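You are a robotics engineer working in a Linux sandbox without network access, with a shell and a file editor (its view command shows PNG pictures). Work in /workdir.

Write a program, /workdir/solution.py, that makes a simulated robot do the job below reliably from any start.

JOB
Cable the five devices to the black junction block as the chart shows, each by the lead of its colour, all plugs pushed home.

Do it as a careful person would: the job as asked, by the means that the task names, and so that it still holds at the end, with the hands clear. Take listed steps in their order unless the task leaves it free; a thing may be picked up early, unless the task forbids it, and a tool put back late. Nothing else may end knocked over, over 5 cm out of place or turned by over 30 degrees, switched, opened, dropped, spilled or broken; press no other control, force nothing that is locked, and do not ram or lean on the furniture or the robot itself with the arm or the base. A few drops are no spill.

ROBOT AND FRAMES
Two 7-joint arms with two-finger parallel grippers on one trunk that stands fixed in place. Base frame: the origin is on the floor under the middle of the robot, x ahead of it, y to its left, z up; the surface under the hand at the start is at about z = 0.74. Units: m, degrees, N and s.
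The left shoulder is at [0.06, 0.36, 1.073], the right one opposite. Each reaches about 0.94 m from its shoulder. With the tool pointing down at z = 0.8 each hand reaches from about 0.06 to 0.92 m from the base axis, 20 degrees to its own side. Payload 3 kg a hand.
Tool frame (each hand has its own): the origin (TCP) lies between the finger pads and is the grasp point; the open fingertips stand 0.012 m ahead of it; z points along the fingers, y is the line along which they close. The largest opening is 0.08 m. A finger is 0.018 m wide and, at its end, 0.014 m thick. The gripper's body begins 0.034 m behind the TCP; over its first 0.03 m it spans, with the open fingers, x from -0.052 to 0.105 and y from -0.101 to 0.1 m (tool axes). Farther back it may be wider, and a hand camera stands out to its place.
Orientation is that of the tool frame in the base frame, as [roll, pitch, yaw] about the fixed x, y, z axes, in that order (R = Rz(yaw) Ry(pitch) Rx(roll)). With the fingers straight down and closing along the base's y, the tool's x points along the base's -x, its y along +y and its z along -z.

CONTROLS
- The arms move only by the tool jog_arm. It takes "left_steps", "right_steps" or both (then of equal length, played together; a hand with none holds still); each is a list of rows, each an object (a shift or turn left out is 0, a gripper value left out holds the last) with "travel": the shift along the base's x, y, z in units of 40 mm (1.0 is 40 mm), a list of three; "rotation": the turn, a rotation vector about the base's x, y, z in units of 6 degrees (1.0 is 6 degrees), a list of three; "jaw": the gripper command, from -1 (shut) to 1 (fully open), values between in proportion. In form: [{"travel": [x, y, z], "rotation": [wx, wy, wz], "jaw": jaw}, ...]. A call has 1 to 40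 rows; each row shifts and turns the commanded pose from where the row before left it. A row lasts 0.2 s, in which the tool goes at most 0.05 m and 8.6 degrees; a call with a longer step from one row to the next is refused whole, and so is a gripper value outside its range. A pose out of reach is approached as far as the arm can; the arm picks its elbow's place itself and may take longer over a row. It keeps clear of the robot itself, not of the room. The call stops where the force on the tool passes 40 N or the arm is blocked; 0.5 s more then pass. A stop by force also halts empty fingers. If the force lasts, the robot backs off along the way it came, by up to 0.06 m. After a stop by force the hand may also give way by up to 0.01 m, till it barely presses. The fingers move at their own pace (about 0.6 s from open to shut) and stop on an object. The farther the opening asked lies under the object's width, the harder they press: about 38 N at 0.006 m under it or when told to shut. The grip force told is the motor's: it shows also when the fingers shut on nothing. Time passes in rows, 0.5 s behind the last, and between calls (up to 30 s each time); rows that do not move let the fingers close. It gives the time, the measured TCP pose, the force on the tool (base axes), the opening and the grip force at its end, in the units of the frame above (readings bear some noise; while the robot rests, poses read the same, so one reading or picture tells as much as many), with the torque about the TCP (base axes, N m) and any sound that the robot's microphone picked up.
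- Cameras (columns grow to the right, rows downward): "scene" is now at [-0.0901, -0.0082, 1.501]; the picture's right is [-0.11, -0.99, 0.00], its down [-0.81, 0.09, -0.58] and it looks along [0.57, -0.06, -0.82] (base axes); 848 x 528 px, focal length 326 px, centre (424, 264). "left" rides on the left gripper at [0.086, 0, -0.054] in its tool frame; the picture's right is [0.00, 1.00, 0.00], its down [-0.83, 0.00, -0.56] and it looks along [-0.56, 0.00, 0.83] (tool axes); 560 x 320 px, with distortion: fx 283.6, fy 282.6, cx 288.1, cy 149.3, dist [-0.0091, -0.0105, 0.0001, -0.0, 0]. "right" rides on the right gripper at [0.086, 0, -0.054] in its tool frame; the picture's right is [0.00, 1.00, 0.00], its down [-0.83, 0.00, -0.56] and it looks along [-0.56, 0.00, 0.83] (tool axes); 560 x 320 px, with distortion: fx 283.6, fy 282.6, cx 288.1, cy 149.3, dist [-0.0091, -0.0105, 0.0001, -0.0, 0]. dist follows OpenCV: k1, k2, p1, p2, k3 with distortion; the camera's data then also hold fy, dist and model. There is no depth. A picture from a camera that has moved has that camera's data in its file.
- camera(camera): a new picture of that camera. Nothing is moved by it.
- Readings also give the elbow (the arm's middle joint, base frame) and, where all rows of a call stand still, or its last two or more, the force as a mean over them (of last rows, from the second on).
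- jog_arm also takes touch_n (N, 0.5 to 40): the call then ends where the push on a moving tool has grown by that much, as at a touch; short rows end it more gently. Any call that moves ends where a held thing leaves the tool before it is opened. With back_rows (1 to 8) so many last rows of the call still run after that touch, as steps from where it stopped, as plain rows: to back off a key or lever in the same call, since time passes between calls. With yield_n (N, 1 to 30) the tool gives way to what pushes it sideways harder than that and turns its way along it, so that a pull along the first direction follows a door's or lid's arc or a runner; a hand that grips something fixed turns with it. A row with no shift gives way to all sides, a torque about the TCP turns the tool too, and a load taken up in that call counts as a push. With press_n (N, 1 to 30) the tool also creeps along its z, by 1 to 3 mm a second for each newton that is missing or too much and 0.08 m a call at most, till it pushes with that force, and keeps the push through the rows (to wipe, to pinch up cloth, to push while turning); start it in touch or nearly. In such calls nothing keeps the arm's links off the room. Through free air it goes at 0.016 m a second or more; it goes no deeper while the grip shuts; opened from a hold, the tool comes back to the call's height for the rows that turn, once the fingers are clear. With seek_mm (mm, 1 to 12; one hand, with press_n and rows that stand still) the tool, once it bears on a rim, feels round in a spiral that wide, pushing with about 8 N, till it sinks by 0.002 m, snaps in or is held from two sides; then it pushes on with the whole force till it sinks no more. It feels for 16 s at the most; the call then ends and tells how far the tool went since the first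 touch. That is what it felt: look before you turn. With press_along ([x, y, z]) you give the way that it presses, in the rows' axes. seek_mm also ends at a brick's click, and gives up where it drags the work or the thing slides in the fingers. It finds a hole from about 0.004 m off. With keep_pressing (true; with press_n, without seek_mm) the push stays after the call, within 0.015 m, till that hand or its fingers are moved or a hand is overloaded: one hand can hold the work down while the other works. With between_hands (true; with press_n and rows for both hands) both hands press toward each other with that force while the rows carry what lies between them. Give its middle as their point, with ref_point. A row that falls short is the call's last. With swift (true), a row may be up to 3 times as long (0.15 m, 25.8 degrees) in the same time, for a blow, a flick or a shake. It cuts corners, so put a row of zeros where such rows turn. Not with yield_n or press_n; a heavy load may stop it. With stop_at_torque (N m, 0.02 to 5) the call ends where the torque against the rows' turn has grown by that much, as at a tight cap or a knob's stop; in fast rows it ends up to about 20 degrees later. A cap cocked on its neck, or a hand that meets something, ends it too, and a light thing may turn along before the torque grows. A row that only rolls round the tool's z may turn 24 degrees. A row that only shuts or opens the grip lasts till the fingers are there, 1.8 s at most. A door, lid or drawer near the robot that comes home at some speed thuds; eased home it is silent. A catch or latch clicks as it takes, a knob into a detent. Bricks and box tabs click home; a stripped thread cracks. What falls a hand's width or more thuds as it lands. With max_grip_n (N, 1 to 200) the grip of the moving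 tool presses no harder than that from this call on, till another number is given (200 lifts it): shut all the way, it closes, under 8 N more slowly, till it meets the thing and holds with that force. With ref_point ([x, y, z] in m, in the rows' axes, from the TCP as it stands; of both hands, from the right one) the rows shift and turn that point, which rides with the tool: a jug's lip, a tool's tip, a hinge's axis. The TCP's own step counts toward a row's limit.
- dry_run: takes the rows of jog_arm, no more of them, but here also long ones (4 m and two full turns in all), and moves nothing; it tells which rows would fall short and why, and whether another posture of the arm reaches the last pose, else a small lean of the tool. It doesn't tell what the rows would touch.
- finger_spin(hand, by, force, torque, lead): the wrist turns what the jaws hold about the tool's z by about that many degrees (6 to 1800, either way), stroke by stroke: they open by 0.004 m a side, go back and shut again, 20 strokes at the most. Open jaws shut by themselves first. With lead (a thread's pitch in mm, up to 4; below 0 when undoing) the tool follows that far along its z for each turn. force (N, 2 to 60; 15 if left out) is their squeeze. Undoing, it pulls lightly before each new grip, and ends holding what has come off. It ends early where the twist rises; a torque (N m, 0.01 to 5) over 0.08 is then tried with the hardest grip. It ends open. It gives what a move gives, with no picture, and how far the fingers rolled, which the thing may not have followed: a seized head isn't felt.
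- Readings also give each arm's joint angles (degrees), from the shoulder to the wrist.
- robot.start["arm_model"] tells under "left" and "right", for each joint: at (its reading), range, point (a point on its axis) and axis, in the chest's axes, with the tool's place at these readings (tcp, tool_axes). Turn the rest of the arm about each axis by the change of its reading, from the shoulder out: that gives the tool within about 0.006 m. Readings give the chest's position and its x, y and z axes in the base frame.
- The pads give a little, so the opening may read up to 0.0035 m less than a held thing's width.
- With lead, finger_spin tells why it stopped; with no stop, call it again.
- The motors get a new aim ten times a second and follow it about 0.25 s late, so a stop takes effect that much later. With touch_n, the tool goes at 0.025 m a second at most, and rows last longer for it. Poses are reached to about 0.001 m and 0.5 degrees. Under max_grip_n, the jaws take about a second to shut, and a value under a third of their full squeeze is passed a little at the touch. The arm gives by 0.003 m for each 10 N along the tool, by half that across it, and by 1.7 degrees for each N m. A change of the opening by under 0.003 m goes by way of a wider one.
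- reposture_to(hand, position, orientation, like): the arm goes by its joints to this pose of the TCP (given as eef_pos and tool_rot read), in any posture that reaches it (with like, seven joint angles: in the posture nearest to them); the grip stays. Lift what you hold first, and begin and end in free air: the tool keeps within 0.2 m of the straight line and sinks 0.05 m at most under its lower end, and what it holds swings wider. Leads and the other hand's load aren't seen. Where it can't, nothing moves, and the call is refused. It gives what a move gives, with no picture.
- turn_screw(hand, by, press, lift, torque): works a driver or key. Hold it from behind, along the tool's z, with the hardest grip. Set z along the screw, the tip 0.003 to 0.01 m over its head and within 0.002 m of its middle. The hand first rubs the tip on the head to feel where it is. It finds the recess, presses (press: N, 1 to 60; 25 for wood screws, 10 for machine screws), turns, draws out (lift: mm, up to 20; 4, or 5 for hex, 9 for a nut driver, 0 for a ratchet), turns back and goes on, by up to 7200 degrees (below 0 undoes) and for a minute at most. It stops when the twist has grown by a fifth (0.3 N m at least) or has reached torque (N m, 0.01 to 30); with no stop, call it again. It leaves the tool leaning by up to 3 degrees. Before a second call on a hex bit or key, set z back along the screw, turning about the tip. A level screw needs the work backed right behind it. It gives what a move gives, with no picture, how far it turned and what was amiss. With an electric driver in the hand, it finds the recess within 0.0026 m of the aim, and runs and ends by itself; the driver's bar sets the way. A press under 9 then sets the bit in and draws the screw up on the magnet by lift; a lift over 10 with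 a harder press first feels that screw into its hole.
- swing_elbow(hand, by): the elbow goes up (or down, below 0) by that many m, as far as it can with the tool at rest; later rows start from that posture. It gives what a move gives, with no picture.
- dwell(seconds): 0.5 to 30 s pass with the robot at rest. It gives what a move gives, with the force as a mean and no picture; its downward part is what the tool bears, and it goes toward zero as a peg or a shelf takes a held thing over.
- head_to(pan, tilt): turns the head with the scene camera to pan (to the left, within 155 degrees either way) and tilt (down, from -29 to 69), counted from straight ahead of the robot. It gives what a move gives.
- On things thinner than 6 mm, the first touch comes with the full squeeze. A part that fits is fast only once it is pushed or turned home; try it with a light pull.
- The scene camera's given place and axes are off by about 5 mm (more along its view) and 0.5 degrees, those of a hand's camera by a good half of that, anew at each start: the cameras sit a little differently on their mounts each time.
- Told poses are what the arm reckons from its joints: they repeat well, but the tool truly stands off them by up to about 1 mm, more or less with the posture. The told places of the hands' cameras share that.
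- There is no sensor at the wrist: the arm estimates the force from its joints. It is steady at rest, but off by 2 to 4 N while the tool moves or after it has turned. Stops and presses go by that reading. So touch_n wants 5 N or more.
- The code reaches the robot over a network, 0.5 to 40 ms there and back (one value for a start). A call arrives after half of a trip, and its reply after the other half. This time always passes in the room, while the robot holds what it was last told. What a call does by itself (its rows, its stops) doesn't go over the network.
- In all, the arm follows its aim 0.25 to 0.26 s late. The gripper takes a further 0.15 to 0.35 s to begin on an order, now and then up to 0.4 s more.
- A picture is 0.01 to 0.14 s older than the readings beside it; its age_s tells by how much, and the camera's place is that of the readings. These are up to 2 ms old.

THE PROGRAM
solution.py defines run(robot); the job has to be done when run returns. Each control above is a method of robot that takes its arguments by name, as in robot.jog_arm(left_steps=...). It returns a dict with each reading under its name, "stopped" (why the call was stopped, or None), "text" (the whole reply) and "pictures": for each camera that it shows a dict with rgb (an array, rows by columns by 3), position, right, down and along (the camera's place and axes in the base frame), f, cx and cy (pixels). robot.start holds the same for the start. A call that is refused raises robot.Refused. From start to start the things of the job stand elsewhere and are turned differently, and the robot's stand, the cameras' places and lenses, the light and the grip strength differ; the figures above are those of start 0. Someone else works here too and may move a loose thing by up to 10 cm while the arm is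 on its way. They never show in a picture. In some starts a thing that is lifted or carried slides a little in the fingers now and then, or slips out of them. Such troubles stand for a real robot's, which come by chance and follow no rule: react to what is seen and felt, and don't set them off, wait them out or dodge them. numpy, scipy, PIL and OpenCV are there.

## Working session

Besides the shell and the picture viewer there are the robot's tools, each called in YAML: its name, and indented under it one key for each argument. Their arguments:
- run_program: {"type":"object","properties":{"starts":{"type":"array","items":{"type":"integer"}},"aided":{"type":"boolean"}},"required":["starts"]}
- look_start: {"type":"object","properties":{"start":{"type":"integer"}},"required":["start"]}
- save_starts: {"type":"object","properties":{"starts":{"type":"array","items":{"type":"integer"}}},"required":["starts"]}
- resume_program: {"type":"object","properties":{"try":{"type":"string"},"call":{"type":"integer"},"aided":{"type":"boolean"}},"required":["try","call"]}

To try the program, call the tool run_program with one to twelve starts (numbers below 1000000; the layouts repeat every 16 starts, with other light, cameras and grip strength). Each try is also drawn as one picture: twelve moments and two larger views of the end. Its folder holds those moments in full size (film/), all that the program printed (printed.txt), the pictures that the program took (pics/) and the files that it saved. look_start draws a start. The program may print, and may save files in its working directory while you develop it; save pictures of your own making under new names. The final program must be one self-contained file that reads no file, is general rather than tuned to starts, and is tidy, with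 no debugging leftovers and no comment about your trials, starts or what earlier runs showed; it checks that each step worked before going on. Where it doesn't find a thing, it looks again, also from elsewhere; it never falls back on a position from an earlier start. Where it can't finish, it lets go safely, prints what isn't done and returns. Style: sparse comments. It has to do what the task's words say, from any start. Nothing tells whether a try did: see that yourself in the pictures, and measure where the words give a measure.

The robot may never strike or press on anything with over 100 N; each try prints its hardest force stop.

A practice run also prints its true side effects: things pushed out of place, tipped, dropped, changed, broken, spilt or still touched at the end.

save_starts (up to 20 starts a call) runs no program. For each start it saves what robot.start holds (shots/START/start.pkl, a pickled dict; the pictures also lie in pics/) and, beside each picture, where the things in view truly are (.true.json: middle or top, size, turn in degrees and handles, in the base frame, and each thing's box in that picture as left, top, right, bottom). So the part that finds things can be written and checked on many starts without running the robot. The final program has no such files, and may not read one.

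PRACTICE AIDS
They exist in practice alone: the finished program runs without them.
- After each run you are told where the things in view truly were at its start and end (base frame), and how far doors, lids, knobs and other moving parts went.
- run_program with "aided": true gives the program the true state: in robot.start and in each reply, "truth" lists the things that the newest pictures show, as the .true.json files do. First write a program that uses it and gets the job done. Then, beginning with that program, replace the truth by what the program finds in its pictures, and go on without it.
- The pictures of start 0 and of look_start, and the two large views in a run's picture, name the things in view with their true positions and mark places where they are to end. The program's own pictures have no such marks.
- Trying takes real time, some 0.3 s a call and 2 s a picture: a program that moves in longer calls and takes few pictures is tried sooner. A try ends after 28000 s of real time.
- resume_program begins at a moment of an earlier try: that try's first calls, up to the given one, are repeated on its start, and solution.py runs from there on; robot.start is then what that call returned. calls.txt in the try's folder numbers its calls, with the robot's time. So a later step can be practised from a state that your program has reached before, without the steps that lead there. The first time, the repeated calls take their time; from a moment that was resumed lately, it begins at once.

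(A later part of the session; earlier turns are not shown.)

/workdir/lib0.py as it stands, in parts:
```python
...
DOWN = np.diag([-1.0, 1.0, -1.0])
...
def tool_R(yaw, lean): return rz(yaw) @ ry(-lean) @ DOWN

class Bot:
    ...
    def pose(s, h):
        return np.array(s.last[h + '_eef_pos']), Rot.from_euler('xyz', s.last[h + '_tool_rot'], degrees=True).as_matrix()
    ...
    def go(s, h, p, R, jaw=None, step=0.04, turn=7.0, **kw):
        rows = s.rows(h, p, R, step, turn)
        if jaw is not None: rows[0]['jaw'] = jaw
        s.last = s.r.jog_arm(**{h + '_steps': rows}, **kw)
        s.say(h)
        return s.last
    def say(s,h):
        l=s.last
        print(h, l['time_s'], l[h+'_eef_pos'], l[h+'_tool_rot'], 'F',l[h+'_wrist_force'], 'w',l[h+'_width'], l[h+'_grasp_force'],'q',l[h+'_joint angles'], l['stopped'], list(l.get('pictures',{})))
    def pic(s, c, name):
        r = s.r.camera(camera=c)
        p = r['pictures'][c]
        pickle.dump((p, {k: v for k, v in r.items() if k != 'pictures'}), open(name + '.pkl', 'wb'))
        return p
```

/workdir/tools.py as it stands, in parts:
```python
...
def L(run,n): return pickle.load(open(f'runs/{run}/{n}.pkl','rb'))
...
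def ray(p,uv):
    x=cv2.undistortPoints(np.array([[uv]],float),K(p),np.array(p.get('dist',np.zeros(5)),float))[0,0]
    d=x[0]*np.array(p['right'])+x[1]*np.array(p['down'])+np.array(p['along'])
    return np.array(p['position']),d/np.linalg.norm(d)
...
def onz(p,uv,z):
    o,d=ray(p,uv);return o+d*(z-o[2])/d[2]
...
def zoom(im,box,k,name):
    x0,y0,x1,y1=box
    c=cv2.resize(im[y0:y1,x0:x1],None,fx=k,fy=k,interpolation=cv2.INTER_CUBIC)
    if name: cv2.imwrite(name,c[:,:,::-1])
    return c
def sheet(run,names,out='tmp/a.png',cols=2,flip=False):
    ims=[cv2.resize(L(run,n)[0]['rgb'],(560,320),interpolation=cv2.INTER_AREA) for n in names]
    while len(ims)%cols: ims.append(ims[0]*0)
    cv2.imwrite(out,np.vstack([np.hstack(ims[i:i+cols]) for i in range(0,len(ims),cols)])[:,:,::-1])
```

```bash
cd /workdir; cut -c1-200 runs/005_start0/printed.txt | head -32; python3 -c "
from tools import *
sheet('005_start0','g1 g2 g3 g4 p2 p3 p4 p5 p6 p7 p8 q1 q2 sc'.split(),cols=3)"
```

```text
right 1.5 [0.4998, -0.1201, 1.0004] [-179.9, 0.0, 179.8] F [1.0, -1.4, -0.2] w 0.0281 0.0 q [22.6, -2.9, 6.0, 133.1, 0.3, 49.7, 28.6] None []
left 4.8 [0.5004, 0.2202, 1.0196] [179.7, 29.8, 89.8] F [3.5, 3.4, 2.0] w 0.0799 0.1 q [17.4, -12.1, -7.8, 142.9, 37.3, 50.0, -105.2] None []
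left 6.1 [0.5001, 0.1197, 0.9997] [-179.8, 55.9, 90.0] F [4.7, 4.2, 0.6] w 0.0799 0.0 q [23.9, -2.7, -8.9, 140.9, 74.5, 55.7, -128.6] None []
left 7.1 [0.4992, 0.1198, 1.0501] [-179.3, 56.3, 90.6] F [2.7, 1.6, 0.0] w 0.0799 0.0 q [23.3, -8.6, -8.7, 140.3, 70.0, 57.5, -121.2] None []
right 12.1 [0.5005, -0.1002, 1.0003] [-180.0, 0.2, 90.0] F [0.0, 1.8, -0.7] w 0.0281 0.0 q [-61.4, -36.7, 85.6, 128.3, 42.0, 62.6, 90.6] None []
left 13.0 [0.5001, 0.1213, 1.0005] [179.3, 56.0, 89.4] F [3.8, 3.7, 1.8] w 0.0799 0.0 q [23.5, -2.9, -8.6, 141.0, 74.8, 55.6, -129.2] None []
left 16.7 [0.4506, 0.4987, 1.079] [180.0, -0.1, -179.8] F [1.0, -0.2, 1.9] w 0.0799 0.1 q [-22.1, -23.5, 2.4, 141.8, 1.0, 61.7, -20.2] None []
right 18.8 [0.3786, -0.2477, 0.8353] [179.9, 14.5, 90.0] F [2.6, -0.8, 1.6] w 0.0281 0.1 q [-57.3, -40.9, 98.9, 159.5, 53.6, 37.3, 80.7] None []
right 19.8 [0.3791, -0.2464, 0.7842] [179.9, 15.2, 90.0] F [0.7, -0.4, 0.2] w 0.0281 0.1 q [-71.5, -41.7, 116.5, 156.1, 61.7, 30.3, 77.2] None []
right 21.5 [0.3791, -0.247, 0.7551] [179.9, 15.1, 90.0] F [-0.6, -0.6, 1.2] w 0.0281 0.1 q [-78.5, -44.3, 125.1, 153.5, 68.2, 27.7, 73.2] None []
right 22.6 [0.379, -0.2471, 0.7551] [179.9, 15.1, 90.0] F [-1.3, -0.3, 1.3] w 0.0137 38.1 q [-78.5, -44.2, 125.1, 153.6, 68.2, 27.6, 73.1] None []
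right 23.8 [0.3788, -0.2469, 0.8148] [180.0, 15.1, 90.1] F [-0.2, 2.3, 1.4] w 0.0137 38.6 q [-63.0, -40.4, 106.1, 158.4, 55.8, 34.1, 80.2] None []
right 27.0 [0.4757, -0.0904, 0.8087] [-179.6, 14.8, -179.9] F [0.7, -0.9, 1.3] w 0.0137 38.2 q [-97.5, -28.9, 141.6, 141.1, 46.5, 8.4, 3.5] None []
right 27.9 [0.494, -0.0918, 0.7765] [179.8, 14.9, 179.8] F [0.1, -1.9, -0.9] w 0.0137 38.0 q [-108.6, -33.7, 151.7, 136.1, 52.4, 5.4, -3.1] None []
right 28.7 [0.5065, -0.0904, 0.7888] [179.8, 15.0, 179.9] F [0.3, 0.2, -0.3] w 0.0137 38.0 q [-106.4, -33.4, 147.9, 135.1, 50.1, 8.0, -1.6] None []
left 32.0 [0.4897, 0.1995, 0.97] [-179.9, 9.7, 90.0] F [4.9, 2.8, 3.1] w 0.0799 0.0 q [11.0, -7.8, 7.4, 144.7, 15.7, 41.1, -83.4] None []
left 33.4 [0.4898, 0.0904, 0.8705] [-179.8, 34.8, 90.3] F [3.2, 3.5, 2.7] w 0.0799 0.0 q [15.6, 12.5, 12.9, 138.8, 69.3, 29.6, -124.1] None []
right 34.5 [0.509, -0.0898, 0.7888] [179.9, 15.2, 179.9] F [-1.3, -2.8, 1.0] w 0.0137 37.3 q [-106.4, -33.8, 147.8, 134.7, 50.1, 8.0, -1.6] None []
[0.38, -0.04, -0.2] [] ['head pan, tilt', 'truth', 'pictures']
right 35.7 [0.5112, -0.0904, 0.7888] [179.9, 15.2, 179.9] F [-1.0, -1.9, 0.7] w 0.0137 38.4 q [-106.6, -33.9, 147.8, 134.5, 50.0, 8.1, -1.7] None []
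[0.29, 0.03, -0.23] [] ['head pan, tilt', 'truth', 'pictures']
right 36.8 [0.5128, -0.0904, 0.7886] [179.9, 15.2, 179.9] F [-0.5, -1.0, -0.3] w 0.0137 37.9 q [-106.7, -34.0, 147.7, 134.2, 50.0, 8.3, -1.7] None []
[0.18, 0.01, -0.31] [] ['head pan, tilt', 'truth', 'pictures']
right 37.9 [0.5147, -0.0906, 0.7886] [179.9, 15.2, 179.9] F [-1.3, -1.5, 0.6] w 0.0137 38.3 q [-107.0, -34.2, 147.7, 133.9, 50.0, 8.4, -1.8] None []
[0.18, -0.02, -0.19] [] ['head pan, tilt', 'truth', 'pictures']
right 39.0 [0.5168, -0.0901, 0.7887] [179.9, 15.2, 179.9] F [-0.4, -0.8, 0.8] w 0.0137 38.1 q [-107.0, -34.5, 147.6, 133.5, 49.8, 8.7, -1.8] None []
[0.22, 0.06, -0.3] [] ['head pan, tilt', 'truth', 'pictures']
right 40.2 [0.5186, -0.0903, 0.7889] [179.9, 15.2, 179.9] F [-1.5, -0.8, -0.8] w 0.0137 38.3 q [-107.2, -34.6, 147.6, 133.2, 49.8, 8.9, -1.9] None []
[0.16, -0.09, -0.32] [] ['head pan, tilt', 'truth', 'pictures']
right 41.3 [0.5203, -0.0906, 0.7889] [179.9, 15.3, 179.8] F [-3.5, -0.7, 1.0] w 0.0137 38.1 q [-107.3, -34.7, 147.5, 133.0, 49.8, 9.0, -1.9] None []
[0.07, -0.15, -0.44] [] ['head pan, tilt', 'truth', 'pictures']
right 42.4 [0.5217, -0.0906, 0.7887] [179.9, 15.2, 179.9] F [-4.7, -0.5, 1.8] w 0.0137 38.3 q [-107.4, -34.8, 147.4, 132.9, 49.7, 9.2, -2.0] None []
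```

View /workdir/tmp/a.png

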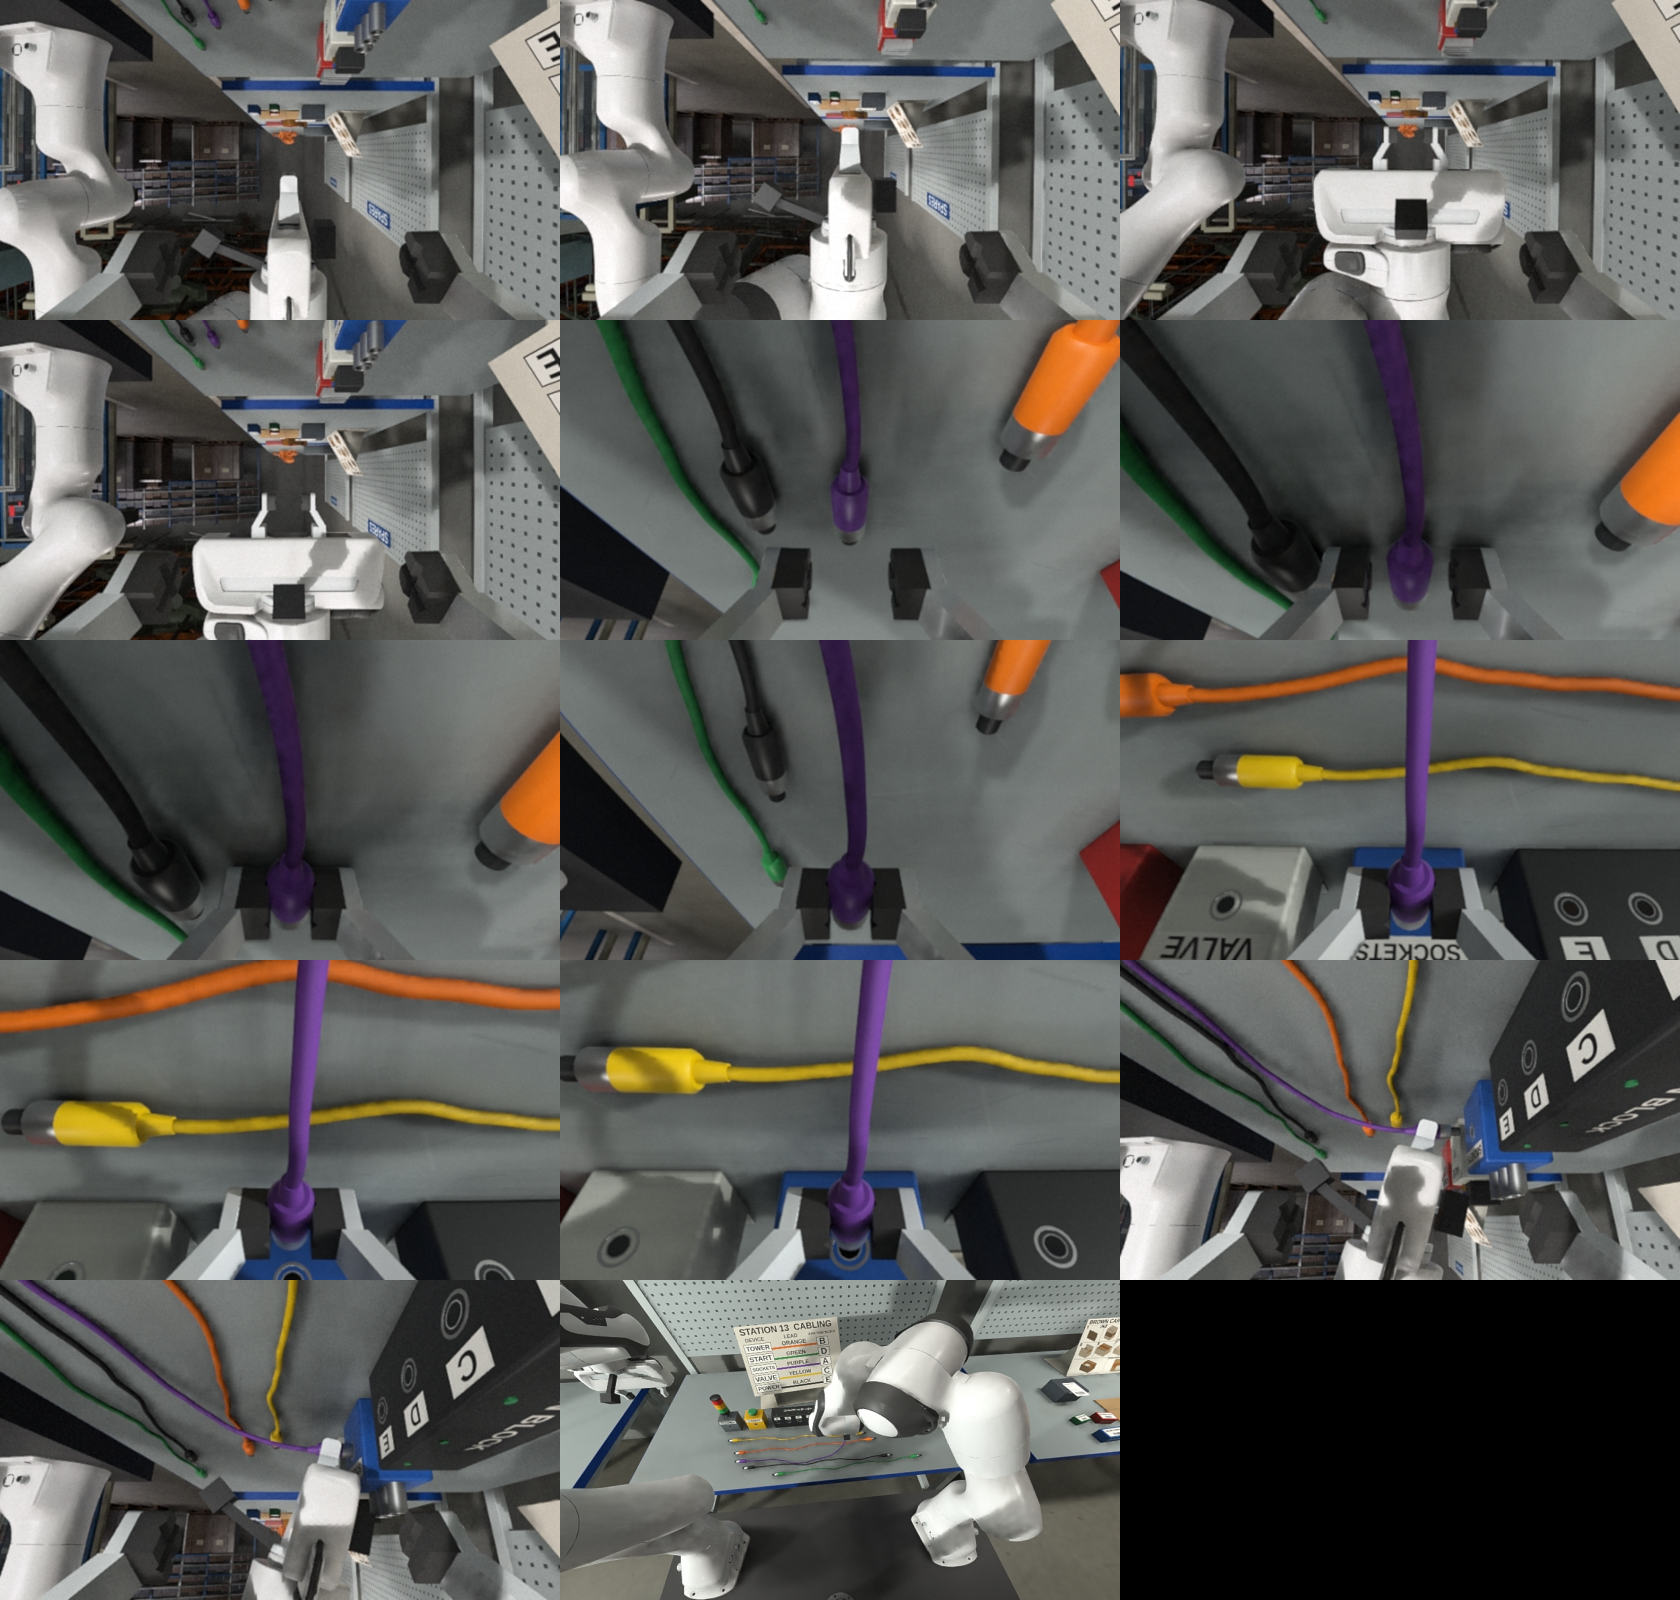

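```bash
cd /workdir; python3 -c "
from tools import *
np.set_printoptions(precision=4,suppress=True)
R='005_start0'
g2,r=L(R,'g2');q2=L(R,'q2')[0];sc=L(R,'sc')[0];g3,r3=L(R,'g3')
def ony(p,uv,y):
    o,d=ray(p,uv);return o+d*(y-o[1])/d[1]
a=zoom(g2['rgb'],(170,110,370,260),4,None)[::-1,::-1];b=zoom(q2['rgb'],(190,130,390,280),4,None)[::-1,::-1]
c=zoom(sc['rgb'],(220,180,520,405),8/3,None);d=zoom(g3['rgb'],(190,110,390,260),4,None)[::-1,::-1]
cv2.imwrite('tmp/a.png',np.vstack([np.hstack([a,b]),np.hstack([c,d])])[:,:,::-1])
T=np.array(r['right_eef_pos'])
for n,uv,y in [('tip',(289,127),-0.095),('box lo',(335,179),-0.105),('box hi',(335,210),-0.105),('cam a',(205,184),-0.105),('cam b',(193,201),-0.105),('cam c',(221,194),-0.105),('camd',(211,212),-0.105)]: print(n,ony(g2,uv,y)-T)
"
```

```text
Traceback (most recent call last):
  File "<string>", line 11, in <module>
    T=np.array(r['right_eef_pos'])
               ~^^^^^^^^^^^^^^^^^
KeyError: 'right_eef_pos'
```

View /workdir/tmp/a.png

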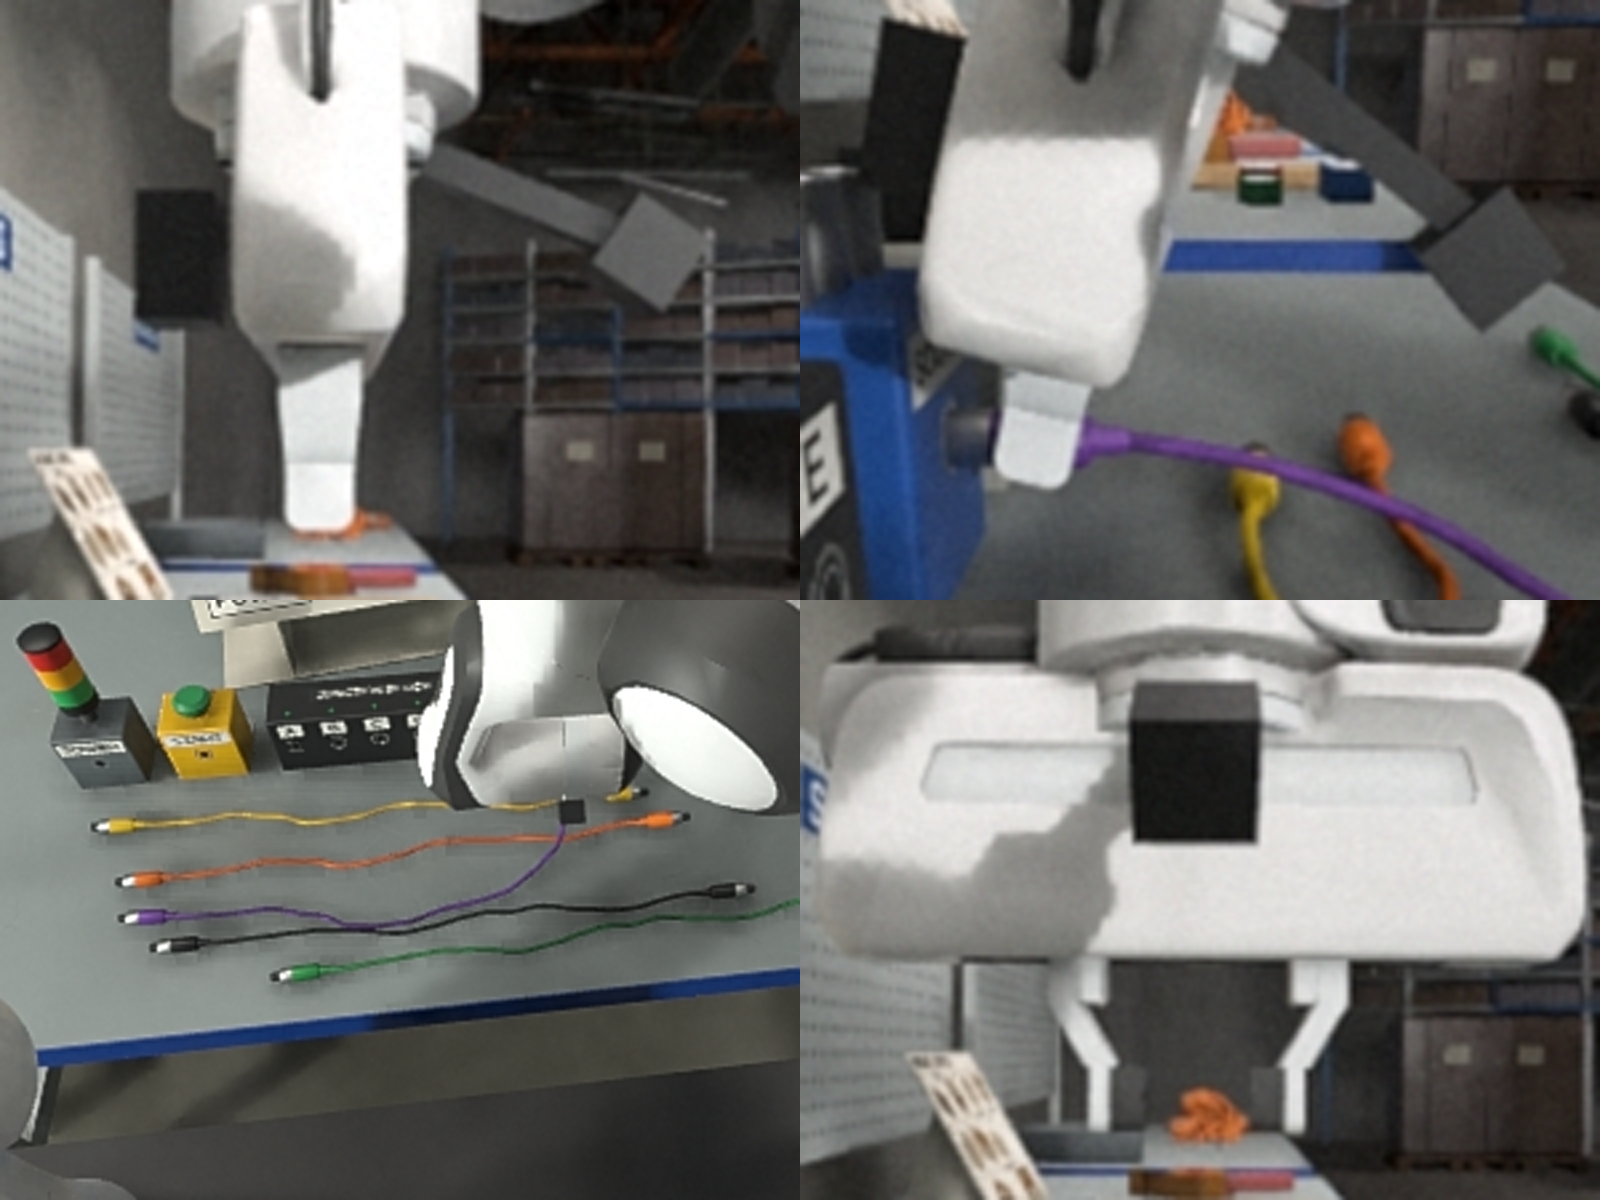

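```bash
cd /workdir; python3 -c "
from tools import *
import json
np.set_printoptions(precision=3,suppress=True)
for s in range(16):
    d=pickle.load(open(f'shots/{s}/start.pkl','rb'));p=d['pictures']['scene']
    t=json.load(open(f'shots/{s}/pics/000_scene.true.json'))
    hsv=cv2.cvtColor(p['rgb'],cv2.COLOR_RGB2HSV)
    out=[]
    for m in [((hsv[...,0]<5)|(hsv[...,0]>172))&(hsv[...,1]>130)&(hsv[...,2]>50),(hsv[...,0]>15)&(hsv[...,0]<32)&(hsv[...,1]>130)]:
        m=cv2.morphologyEx(m.astype(np.uint8),cv2.MORPH_CLOSE,np.ones((3,3)))
        m=cv2.morphologyEx(m,cv2.MORPH_OPEN,np.ones((8,8)))
        n,lab,st,c=cv2.connectedComponentsWithStats(m)
        best=None
        for i in range(1,n):
            v,u=np.nonzero(lab==i)
            P=np.array([onz(p,(a,b+.5),0.74) for a,b in zip(u,v)])
            if 0.4<P[:,0].min()<0.75 and abs(P[:,1].mean())<0.55 and (best is None or len(P)>len(best)): best=P
        x0=np.percentile(best[:,0],3); out.append((x0,best[best[:,0]<x0+0.012,1].mean()))
    fx=np.mean([o[0] for o in out]);yc=out[0][1]+0.407
    print(s,np.array(out).ravel(),' '.join('%s(%d,%d)'%(x['name'][:1],1000*(fx-x['centre'][0]),1000*(x['centre'][1]-yc)) for x in t['things'] if 'plug' in x['name']))
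"
```

```text
0 [ 0.55  -0.311  0.547  0.29 ] o(126,250) o(113,-293) g(251,85) g(226,-457) p(172,192) p(169,-351) y(53,287) y(74,-255) b(207,204) b(208,-339)
1 [ 0.556 -0.317  0.554  0.297] o(94,326) o(18,-211) g(257,213) g(274,-330) p(170,158) p(194,-385) y(111,214) y(40,-321) b(164,343) b(211,-198)
2 [ 0.593 -0.391  0.588  0.195] o(73,320) o(30,-219) g(227,134) g(214,-409) p(160,236) p(150,-307) y(44,147) y(85,-395) b(98,223) b(96,-320)
3 [ 0.559 -0.316  0.565  0.291] o(64,282) o(62,-246) g(249,105) g(204,-436) p(47,130) p(151,-403) y(110,190) y(36,-343) b(240,303) b(133,-228)
4 [ 0.653 -0.364  0.654  0.24 ] o(86,369) o(46,-172) g(268,210) g(259,-333) p(61,292) p(167,-228) y(115,277) y(75,-265) b(176,227) b(204,-315)
5 [ 0.545 -0.302  0.545  0.29 ] o(29,242) o(136,-274) g(265,267) g(261,-276) p(183,147) p(163,-396) y(135,263) y(35,-246) b(221,228) b(198,-315)
6 [ 0.553 -0.45   0.551  0.138] o(51,260) o(24,-282) g(249,148) g(121,-376) p(21,110) p(59,-431) y(91,199) y(76,-344) b(216,341) b(228,-196)
7 [ 0.567 -0.397  0.567  0.193] o(119,330) o(126,-213) g(272,199) g(279,-344) p(202,121) p(155,-420) y(54,112) y(74,-430) b(199,355) b(240,-186)
8 [ 0.563 -0.448  0.548  0.143] o(104,318) o(80,-223) g(276,134) g(240,-408) p(237,163) p(184,-378) y(38,325) y(25,-218) b(159,225) b(36,-298)
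9 [ 0.542 -0.366  0.553  0.238] o(81,316) o(24,-211) g(271,118) g(202,-411) p(125,278) p(153,-264) y(30,117) y(72,-423) b(248,239) b(230,-302)
10 [ 0.56  -0.318  0.56   0.29 ] o(51,138) o(58,-406) g(257,230) g(253,-313) p(164,173) p(206,-368) y(33,239) y(79,-300) b(134,283) b(157,-260)
11 [ 0.564 -0.422  0.562  0.19 ] o(122,345) o(144,-192) g(277,165) g(240,-377) p(63,239) p(59,-304) y(174,306) y(97,-227) b(221,275) b(210,-268)
12 [ 0.655 -0.364  0.658  0.24 ] o(153,275) o(14,-242) g(252,140) g(240,-403) p(230,89) p(127,-443) y(93,221) y(40,-319) b(216,186) b(163,-355)
13 [ 0.603 -0.465  0.606  0.144] o(150,313) o(123,-229) g(247,129) g(242,-414) p(104,303) p(36,-229) y(56,152) y(81,-387) b(199,137) b(129,-402)
14 [ 0.555 -0.37   0.559  0.24 ] o(56,143) o(88,-399) g(263,212) g(276,-331) p(86,327) p(30,-212) y(155,237) y(138,-297) b(149,364) b(229,-173)
15 [ 0.557 -0.355  0.559  0.234] o(136,208) o(133,-335) g(274,250) g(277,-293) p(76,131) p(72,-412) y(52,278) y(47,-261) b(206,155) b(217,-388)
```

```bash
cd /workdir; cat lib0.py > solution.py; cat >> solution.py <<'EOF'

def truth(b,col):
    return [t for t in b.r.camera(camera='scene')['truth'] if t['name']==col+' plug']
def run(robot):
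    b = Bot(robot)
    b.go('right', [0.45, -0.45, 1.08], DOWN)
    b.go('left', [0.45, 0.45, 1.08], DOWN)
    lean=20
    for h,c,yaw,off,hz,name in [('right',[0.474,-0.159],-2,0,0.0095,'a'),('left',[0.495,0.384],-2+10,-0.008,0.002,'b')]:
        sg=-1 if h=='right' else 1
        R=tool_R(yaw,lean)
        g=np.array([c[0]+off,c[1]+sg*0.005,0.74+0.0144+hz])
        b.go(h, g+[0,0,0.06], R, jaw=0.7)
        b.go(h, g, R, step=0.01,touch_n=8)
        b.pic(h,name+'1')
        b.last=robot.jog_arm(**{h+'_steps':[dict(jaw=-1)]},max_grip_n=12); b.say(h)
        b.pic(h,name+'2')
        b.go(h, g+[0,0,0.025], R, step=0.01)
        b.pic(h,name+'3')
        b.go(h, g+[-0.09,sg*0.1,0.025], R, step=0.02)
        b.pic(h,name+'4')
        b.go(h, g+[-0.09,sg*0.1,0.0], R, step=0.01)
        b.last=robot.jog_arm(**{h+'_steps':[dict(jaw=0.7)]}); b.say(h)
        b.go(h, g+[-0.09,sg*0.1,0.08], R, step=0.02)
        b.pic(h,name+'5')
        b.go(h, [0.45,sg*0.45,1.08], DOWN)
        b.pic('scene',name+'6')
        print(truth(b,'yellow'))
        break
    h='left'
    R=tool_R(8,lean)
    c=[t['centre'] for t in truth(b,'orange') if t['centre'][1]>0][0]
    g=np.array([c[0]-0.008,c[1]+0.005,0.74+0.0144+0.002]);name='b';sg=1
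    b.go(h, g+[0,0,0.06], R, jaw=0.7)
    b.go(h, g, R, step=0.01,touch_n=8)
    b.pic(h,name+'1')
    b.last=robot.jog_arm(**{h+'_steps':[dict(jaw=-1)]},max_grip_n=12); b.say(h)
    b.pic(h,name+'2')
    b.go(h, g+[0,0,0.025], R, step=0.01)
    b.pic(h,name+'3')
    b.go(h, g+[-0.09,sg*0.1,0.025], R, step=0.02)
    b.pic(h,name+'4')
    b.go(h, g+[-0.09,sg*0.1,0.0], R, step=0.01)
    b.last=robot.jog_arm(**{h+'_steps':[dict(jaw=0.7)]}); b.say(h)
    b.go(h, g+[-0.09,sg*0.1,0.08], R, step=0.02)
    b.pic(h,name+'5')
    b.go(h, [0.45,sg*0.45,1.08], DOWN)
    b.pic('scene',name+'6')
EOF
```

```text
(no output)
```

run_program:
  starts: [0]
  aided: true

```text
start 0: the program ran to its end; ended at 47 s after 34 calls; force stops 1, the hardest at 40 N; side effects: none; picture: runs/006_start0/film.png
truly, at the start (base frame, m): orange lead middle [0.429, 0.075, 0.743]; orange plug middle [0.422, 0.347, 0.747], turned -179.0 degrees; orange plug middle [0.435, -0.197, 0.747], turned -179.0 degrees; green lead middle [0.309, -0.09, 0.743]; green plug middle [0.297, 0.182, 0.747], turned -177.0 degrees; green plug middle [0.322, -0.361, 0.747], turned -177.0 degrees; purple lead middle [0.377, 0.017, 0.743]; purple plug middle [0.376, 0.289, 0.747], turned -180.0 degrees; purple plug middle [0.379, -0.255, 0.747], turned -180.0 degrees; yellow lead middle [0.485, 0.113, 0.743]; yellow plug middle [0.495, 0.384, 0.747], turned 178.0 degrees; yellow plug middle [0.474, -0.159, 0.747], turned 178.0 degrees; black lead middle [0.34, 0.029, 0.743]; black plug middle [0.341, 0.301, 0.747], turned 180.0 degrees; black plug middle [0.34, -0.243, 0.747], turned 180.0 degrees; cabling chart middle [0.809, 0.095, 0.918], turned -83.0 degrees
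truly, at the end (base frame, m): orange lead middle [0.427, 0.082, 0.743]; orange plug middle [0.417, 0.355, 0.748], turned 179.0 degrees; orange plug middle [0.435, -0.19, 0.748], turned -179.0 degrees; green lead middle [0.309, -0.09, 0.743]; green plug middle [0.297, 0.182, 0.747], turned -177.0 degrees; green plug middle [0.322, -0.361, 0.747], turned -177.0 degrees; purple lead middle [0.376, 0.017, 0.743]; purple plug middle [0.375, 0.289, 0.748], turned -180.0 degrees; purple plug middle [0.369, -0.255, 0.748], turned 177.0 degrees; yellow lead middle [0.437, 0.0, 0.745]; yellow plug middle [0.484, 0.268, 0.748], turned 172.0 degrees; yellow plug middle [0.386, -0.267, 0.748], turned 173.0 degrees; black lead middle [0.34, 0.029, 0.743]; black plug middle [0.341, 0.301, 0.747], turned 180.0 degrees; black plug middle [0.34, -0.243, 0.747], turned 180.0 degrees
123.4, 22.9, 118.8] None []
right 17.7 [0.383, -0.2643, 0.7649] [180.0, 20.1, 178.1] F [0.4, 0.2, 0.4] w 0.0355 10.7 q [-58.7, 34.1, 56.8, 157.8, -127.3, 31.2, 116.7] stopped in row 3 (right hand): the force on the tool passed its limit at 40 N (the readings are from after the stop); the commanded pose is now the measured one []
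right 18.8 [0.383, -0.2644, 0.7648] [180.0, 20.1, 178.1] F [0.3, -0.4, 1.4] w 0.0684 0.1 q [-58.7, 34.1, 56.7, 157.8, -127.3, 31.2, 116.7] None []
right 20.1 [0.3838, -0.2643, 0.8436] [179.9, 20.1, 178.0] F [0.5, 0.2, -0.2] w 0.0684 0.0 q [-78.6, 2.4, 81.9, 161.1, -110.3, 4.3, 114.5] None []
right 25.9 [0.4511, -0.4506, 1.0809] [179.9, -0.3, -179.9] F [-1.2, 1.8, 0.9] w 0.0684 0.2 q [43.6, -41.3, -49.3, 141.7, -31.8, 71.4, 13.7] None []
[{'name': 'yellow plug', 'centre': [0.484, 0.268, 0.748], 'size': [0.015, 0.015, 0.056], 'yaw': 172.0, 'tilt': 90, 'foot_top_z': [0.739, 0.756]}, {'name': 'yellow plug', 'centre': [0.386, -0.267, 0.747], 'size': [0.015, 0.015, 0.056], 'yaw': 173.0, 'tilt': 90, 'foot_top_z': [0.739, 0.756]}]
left 30.0 [0.4144, 0.3525, 0.8161] [179.9, 20.0, -172.0] F [1.8, 0.5, 0.9] w 0.0679 0.1 q [-83.1, -38.0, 109.8, 159.3, 115.0, 23.9, -69.5] None []
left 33.0 [0.4129, 0.3519, 0.7569] [-179.9, 20.0, -171.9] F [1.0, 0.5, 3.4] w 0.0679 0.0 q [-91.2, -50.4, 122.1, 154.9, 128.8, 31.9, -74.6] None []
left 35.1 [0.413, 0.3515, 0.7571] [-179.8, 20.3, -172.2] F [0.2, 0.1, 4.7] w 0.0545 11.2 q [-90.9, -50.7, 122.0, 155.0, 129.4, 32.2, -75.1] None []
left 36.1 [0.4127, 0.3533, 0.7641] [-179.7, 19.9, -172.2] F [0.7, -1.1, 0.7] w 0.0456 0.1 q [-90.8, -48.9, 120.8, 155.6, 127.4, 31.5, -75.0] stopped in row 3 (left hand): the held thing left the tool; the commanded pose is now the measured one []
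left 38.1 [0.3244, 0.4517, 0.7816] [180.0, 20.0, -172.0] F [-1.1, -1.0, -0.8] w 0.0156 0.0 q [-92.3, -50.9, 111.7, 170.9, 131.6, 45.4, -91.8] None []
left 39.3 [0.3239, 0.4515, 0.7557] [179.9, 20.2, -171.9] F [0.3, -0.4, -0.3] w 0.0 29.7 q [-97.5, -54.5, 119.2, 168.5, 138.0, 47.8, -94.1] None []
left 40.6 [0.3235, 0.4514, 0.7558] [179.9, 19.9, -171.9] F [-0.4, 1.3, -0.5] w 0.0679 0.1 q [-97.4, -54.5, 119.2, 168.5, 137.6, 47.7, -93.9] None []
left 42.2 [0.3241, 0.4519, 0.8365] [-179.9, 20.2, -172.0] F [-0.1, -0.8, -0.6] w 0.0679 0.2 q [-76.9, -31.0, 85.5, 173.8, 115.9, 26.6, -92.9] None []
left 47.2 [0.3827, 0.451, 0.9483] [179.4, 11.0, -175.7] F [-0.2, -1.0, -0.5] w 0.0679 0.0 q [53.8, -10.5, -64.4, 141.7, 163.8, -32.8, -173.9] None []
```

```bash
cd /workdir; cut -c1-200 runs/006_start0/printed.txt | head -32; python3 -c "
from tools import *
sheet('006_start0','a1 a2 a3 a4 a5 a6 b1 b2 b3 b4 b5 b6'.split(),cols=3)"
```

```text
right 2.4 [0.4499, -0.4497, 1.0798] [179.8, 0.0, 180.0] F [0.6, -0.2, 1.8] w 0.0799 0.0 q [3.9, -27.3, -15.6, 144.0, -7.7, 62.7, -6.5] None []
left 4.1 [0.4497, 0.45, 1.0798] [-179.8, 0.2, 179.9] F [1.9, -1.1, -0.2] w 0.0799 0.1 q [-3.1, -26.8, -9.2, 144.2, -4.4, 62.2, -9.4] None []
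right 6.7 [0.4735, -0.1637, 0.8238] [-179.7, 20.0, 178.0] F [0.5, -2.2, 0.3] w 0.0679 0.1 q [24.6, 15.2, -6.8, 145.2, -78.9, 5.4, 98.3] None []
right 9.6 [0.4746, -0.1635, 0.7644] [180.0, 20.0, 178.0] F [-1.2, 1.0, -0.6] w 0.0679 0.0 q [-4.1, 28.2, 21.4, 137.8, -104.8, 15.7, 118.0] None []
right 13.2 [0.4745, -0.1636, 0.7647] [180.0, 20.0, 178.0] F [-1.6, 1.7, -1.6] w 0.0353 10.9 q [-4.0, 28.1, 21.3, 137.9, -104.8, 15.6, 118.0] None []
right 14.3 [0.4737, -0.1637, 0.7881] [180.0, 19.9, 178.0] F [0.1, 1.5, 0.0] w 0.0353 11.2 q [-4.3, 23.6, 21.6, 140.4, -98.2, 14.1, 112.4] None []
right 16.3 [0.3845, -0.2635, 0.7896] [180.0, 20.2, 178.1] F [1.0, 1.1, 0.4] w 0.0353 11.3 q [-57.0, 24.0, 58.0, 158.5, -123.4, 22.9, 118.8] None []
right 17.7 [0.383, -0.2643, 0.7649] [180.0, 20.1, 178.1] F [0.4, 0.2, 0.4] w 0.0355 10.7 q [-58.7, 34.1, 56.8, 157.8, -127.3, 31.2, 116.7] stopped in row 3 (right hand): the force on the tool passed i
right 18.8 [0.383, -0.2644, 0.7648] [180.0, 20.1, 178.1] F [0.3, -0.4, 1.4] w 0.0684 0.1 q [-58.7, 34.1, 56.7, 157.8, -127.3, 31.2, 116.7] None []
right 20.1 [0.3838, -0.2643, 0.8436] [179.9, 20.1, 178.0] F [0.5, 0.2, -0.2] w 0.0684 0.0 q [-78.6, 2.4, 81.9, 161.1, -110.3, 4.3, 114.5] None []
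right 25.9 [0.4511, -0.4506, 1.0809] [179.9, -0.3, -179.9] F [-1.2, 1.8, 0.9] w 0.0684 0.2 q [43.6, -41.3, -49.3, 141.7, -31.8, 71.4, 13.7] None []
[{'name': 'yellow plug', 'centre': [0.484, 0.268, 0.748], 'size': [0.015, 0.015, 0.056], 'yaw': 172.0, 'tilt': 90, 'foot_top_z': [0.739, 0.756]}, {'name': 'yellow plug', 'centre': [0.386, -0.267, 0.74
left 30.0 [0.4144, 0.3525, 0.8161] [179.9, 20.0, -172.0] F [1.8, 0.5, 0.9] w 0.0679 0.1 q [-83.1, -38.0, 109.8, 159.3, 115.0, 23.9, -69.5] None []
left 33.0 [0.4129, 0.3519, 0.7569] [-179.9, 20.0, -171.9] F [1.0, 0.5, 3.4] w 0.0679 0.0 q [-91.2, -50.4, 122.1, 154.9, 128.8, 31.9, -74.6] None []
left 35.1 [0.413, 0.3515, 0.7571] [-179.8, 20.3, -172.2] F [0.2, 0.1, 4.7] w 0.0545 11.2 q [-90.9, -50.7, 122.0, 155.0, 129.4, 32.2, -75.1] None []
left 36.1 [0.4127, 0.3533, 0.7641] [-179.7, 19.9, -172.2] F [0.7, -1.1, 0.7] w 0.0456 0.1 q [-90.8, -48.9, 120.8, 155.6, 127.4, 31.5, -75.0] stopped in row 3 (left hand): the held thing left the tool;
left 38.1 [0.3244, 0.4517, 0.7816] [180.0, 20.0, -172.0] F [-1.1, -1.0, -0.8] w 0.0156 0.0 q [-92.3, -50.9, 111.7, 170.9, 131.6, 45.4, -91.8] None []
left 39.3 [0.3239, 0.4515, 0.7557] [179.9, 20.2, -171.9] F [0.3, -0.4, -0.3] w 0.0 29.7 q [-97.5, -54.5, 119.2, 168.5, 138.0, 47.8, -94.1] None []
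left 40.6 [0.3235, 0.4514, 0.7558] [179.9, 19.9, -171.9] F [-0.4, 1.3, -0.5] w 0.0679 0.1 q [-97.4, -54.5, 119.2, 168.5, 137.6, 47.7, -93.9] None []
left 42.2 [0.3241, 0.4519, 0.8365] [-179.9, 20.2, -172.0] F [-0.1, -0.8, -0.6] w 0.0679 0.2 q [-76.9, -31.0, 85.5, 173.8, 115.9, 26.6, -92.9] None []
left 47.2 [0.3827, 0.451, 0.9483] [179.4, 11.0, -175.7] F [-0.2, -1.0, -0.5] w 0.0679 0.0 q [53.8, -10.5, -64.4, 141.7, 163.8, -32.8, -173.9] None []
```

View /workdir/tmp/a.png

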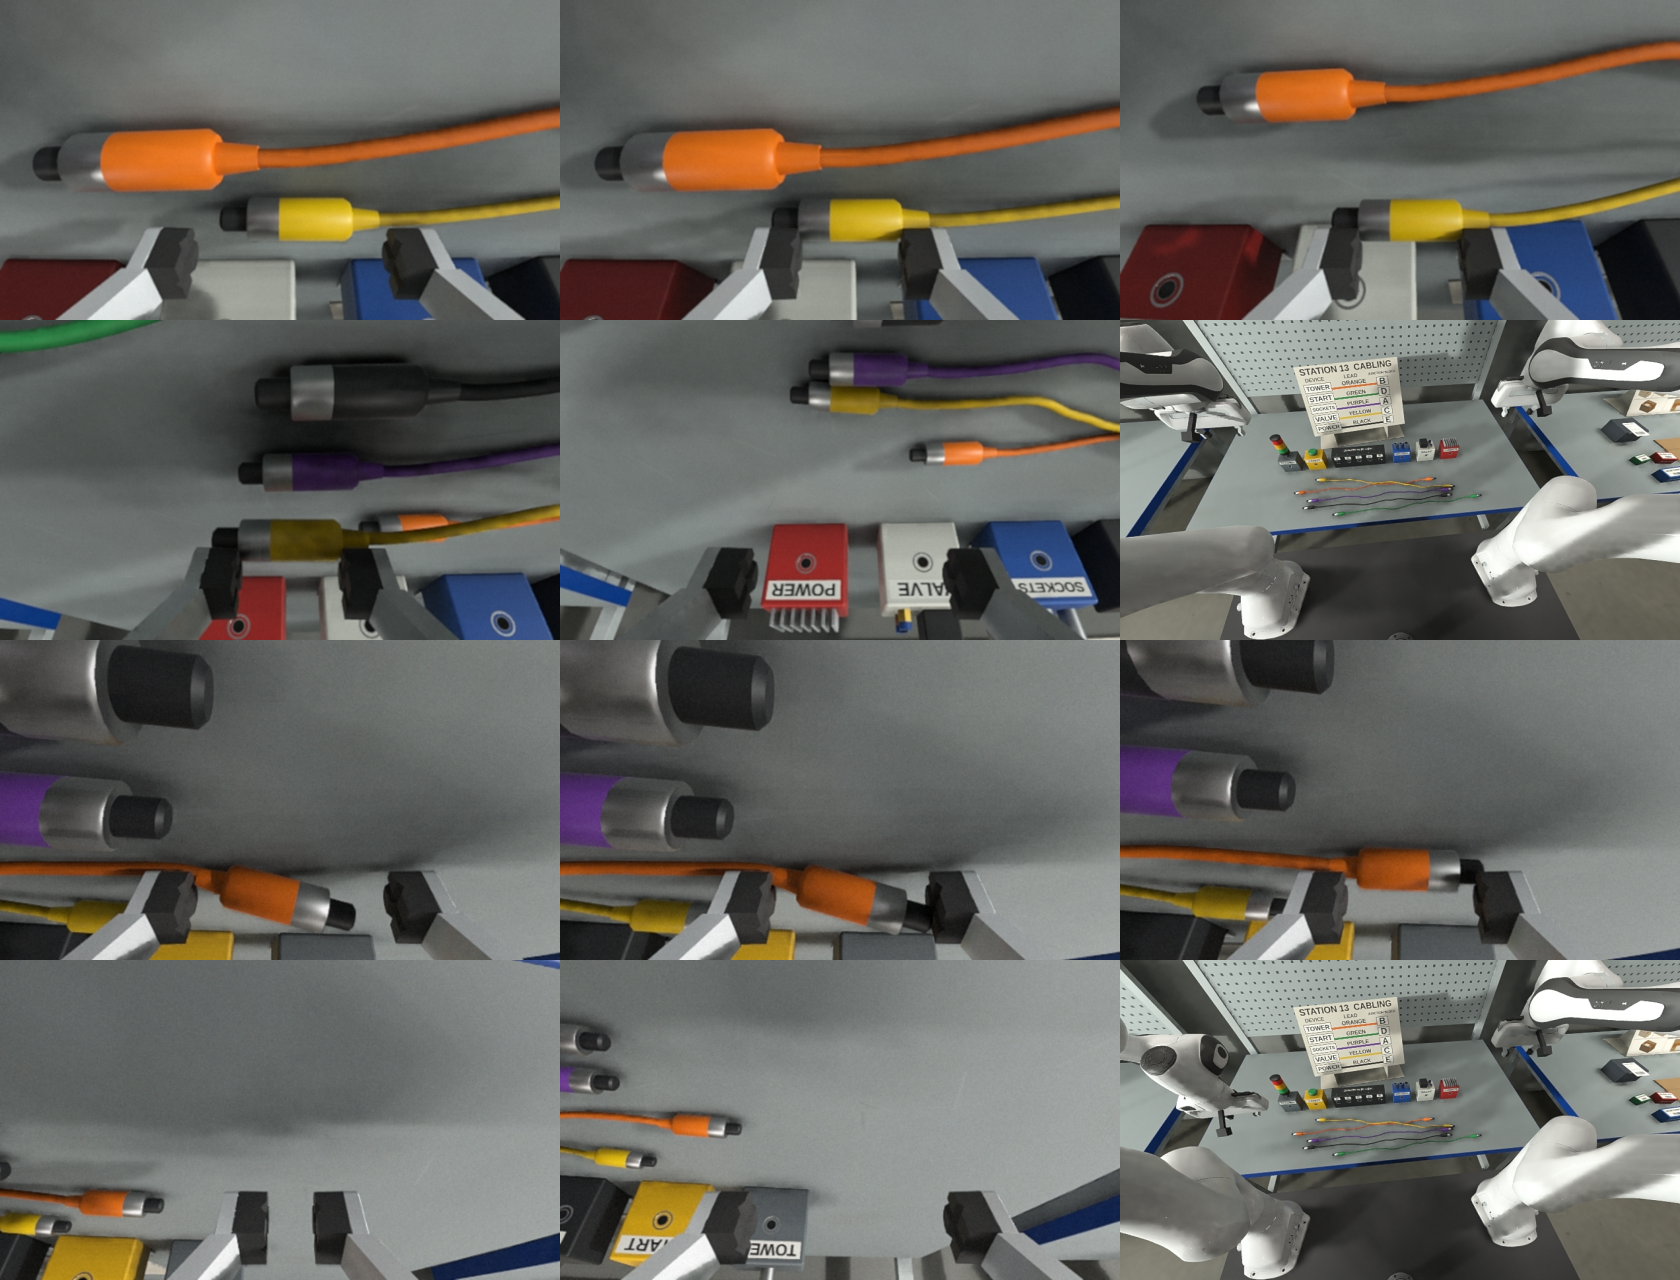

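```bash
cd /workdir; cat lib0.py > solution.py; cat >> solution.py <<'EOF'
import time
def path_rows(p0,R0,way):
    rows=[]
    for p,R in way:
        w=Rot.from_matrix(R@R0.T).as_rotvec(degrees=True)
        rows.append(dict(travel=((np.array(p)-p0)/0.04).tolist(),rotation=(w/6).tolist()))
        p0,R0=np.array(p),R
    return rows
def run(robot):
    b = Bot(robot)
    b.go('right', [0.45, -0.55, 1.08], DOWN)
    b.go('left', [0.45, 0.55, 1.08], DOWN)
    first=True
    for h in ('left','right'):
        p0,R0=b.pose(h)
        for x in (0.28,0.34,0.40,0.46):
            for y,yaw,ys in [(0.1,90,0.1),(0.25,90,0.1),(0.4,90,0.1),(0.55,90,0.38),(0.5,70,0.38),(-0.2,-90,0.1),(-0.35,-90,0.1),(-0.5,-90,-0.35)]:
                R=tool_R(yaw,20);Ri=tool_R(0,20)
                way=[([x,y,1.0],tool_R(yaw,0)),([x,y,0.86],R),([x,y,0.755],R),([x,y,0.83],R),([0.46,ys,0.83],Ri),([0.53,ys,0.789],Ri),([0.5,ys,0.9],Ri)]
                t=time.time()
                r=robot.dry_run(**{h+'_steps':path_rows(p0,R0,way)})
                if first: print(r); first=False
                print(h,x,y,yaw,ys,'%.2f'%(time.time()-t),r['text'].replace('\n',' | ')[:300])
EOF
```

```text
(no output)
```

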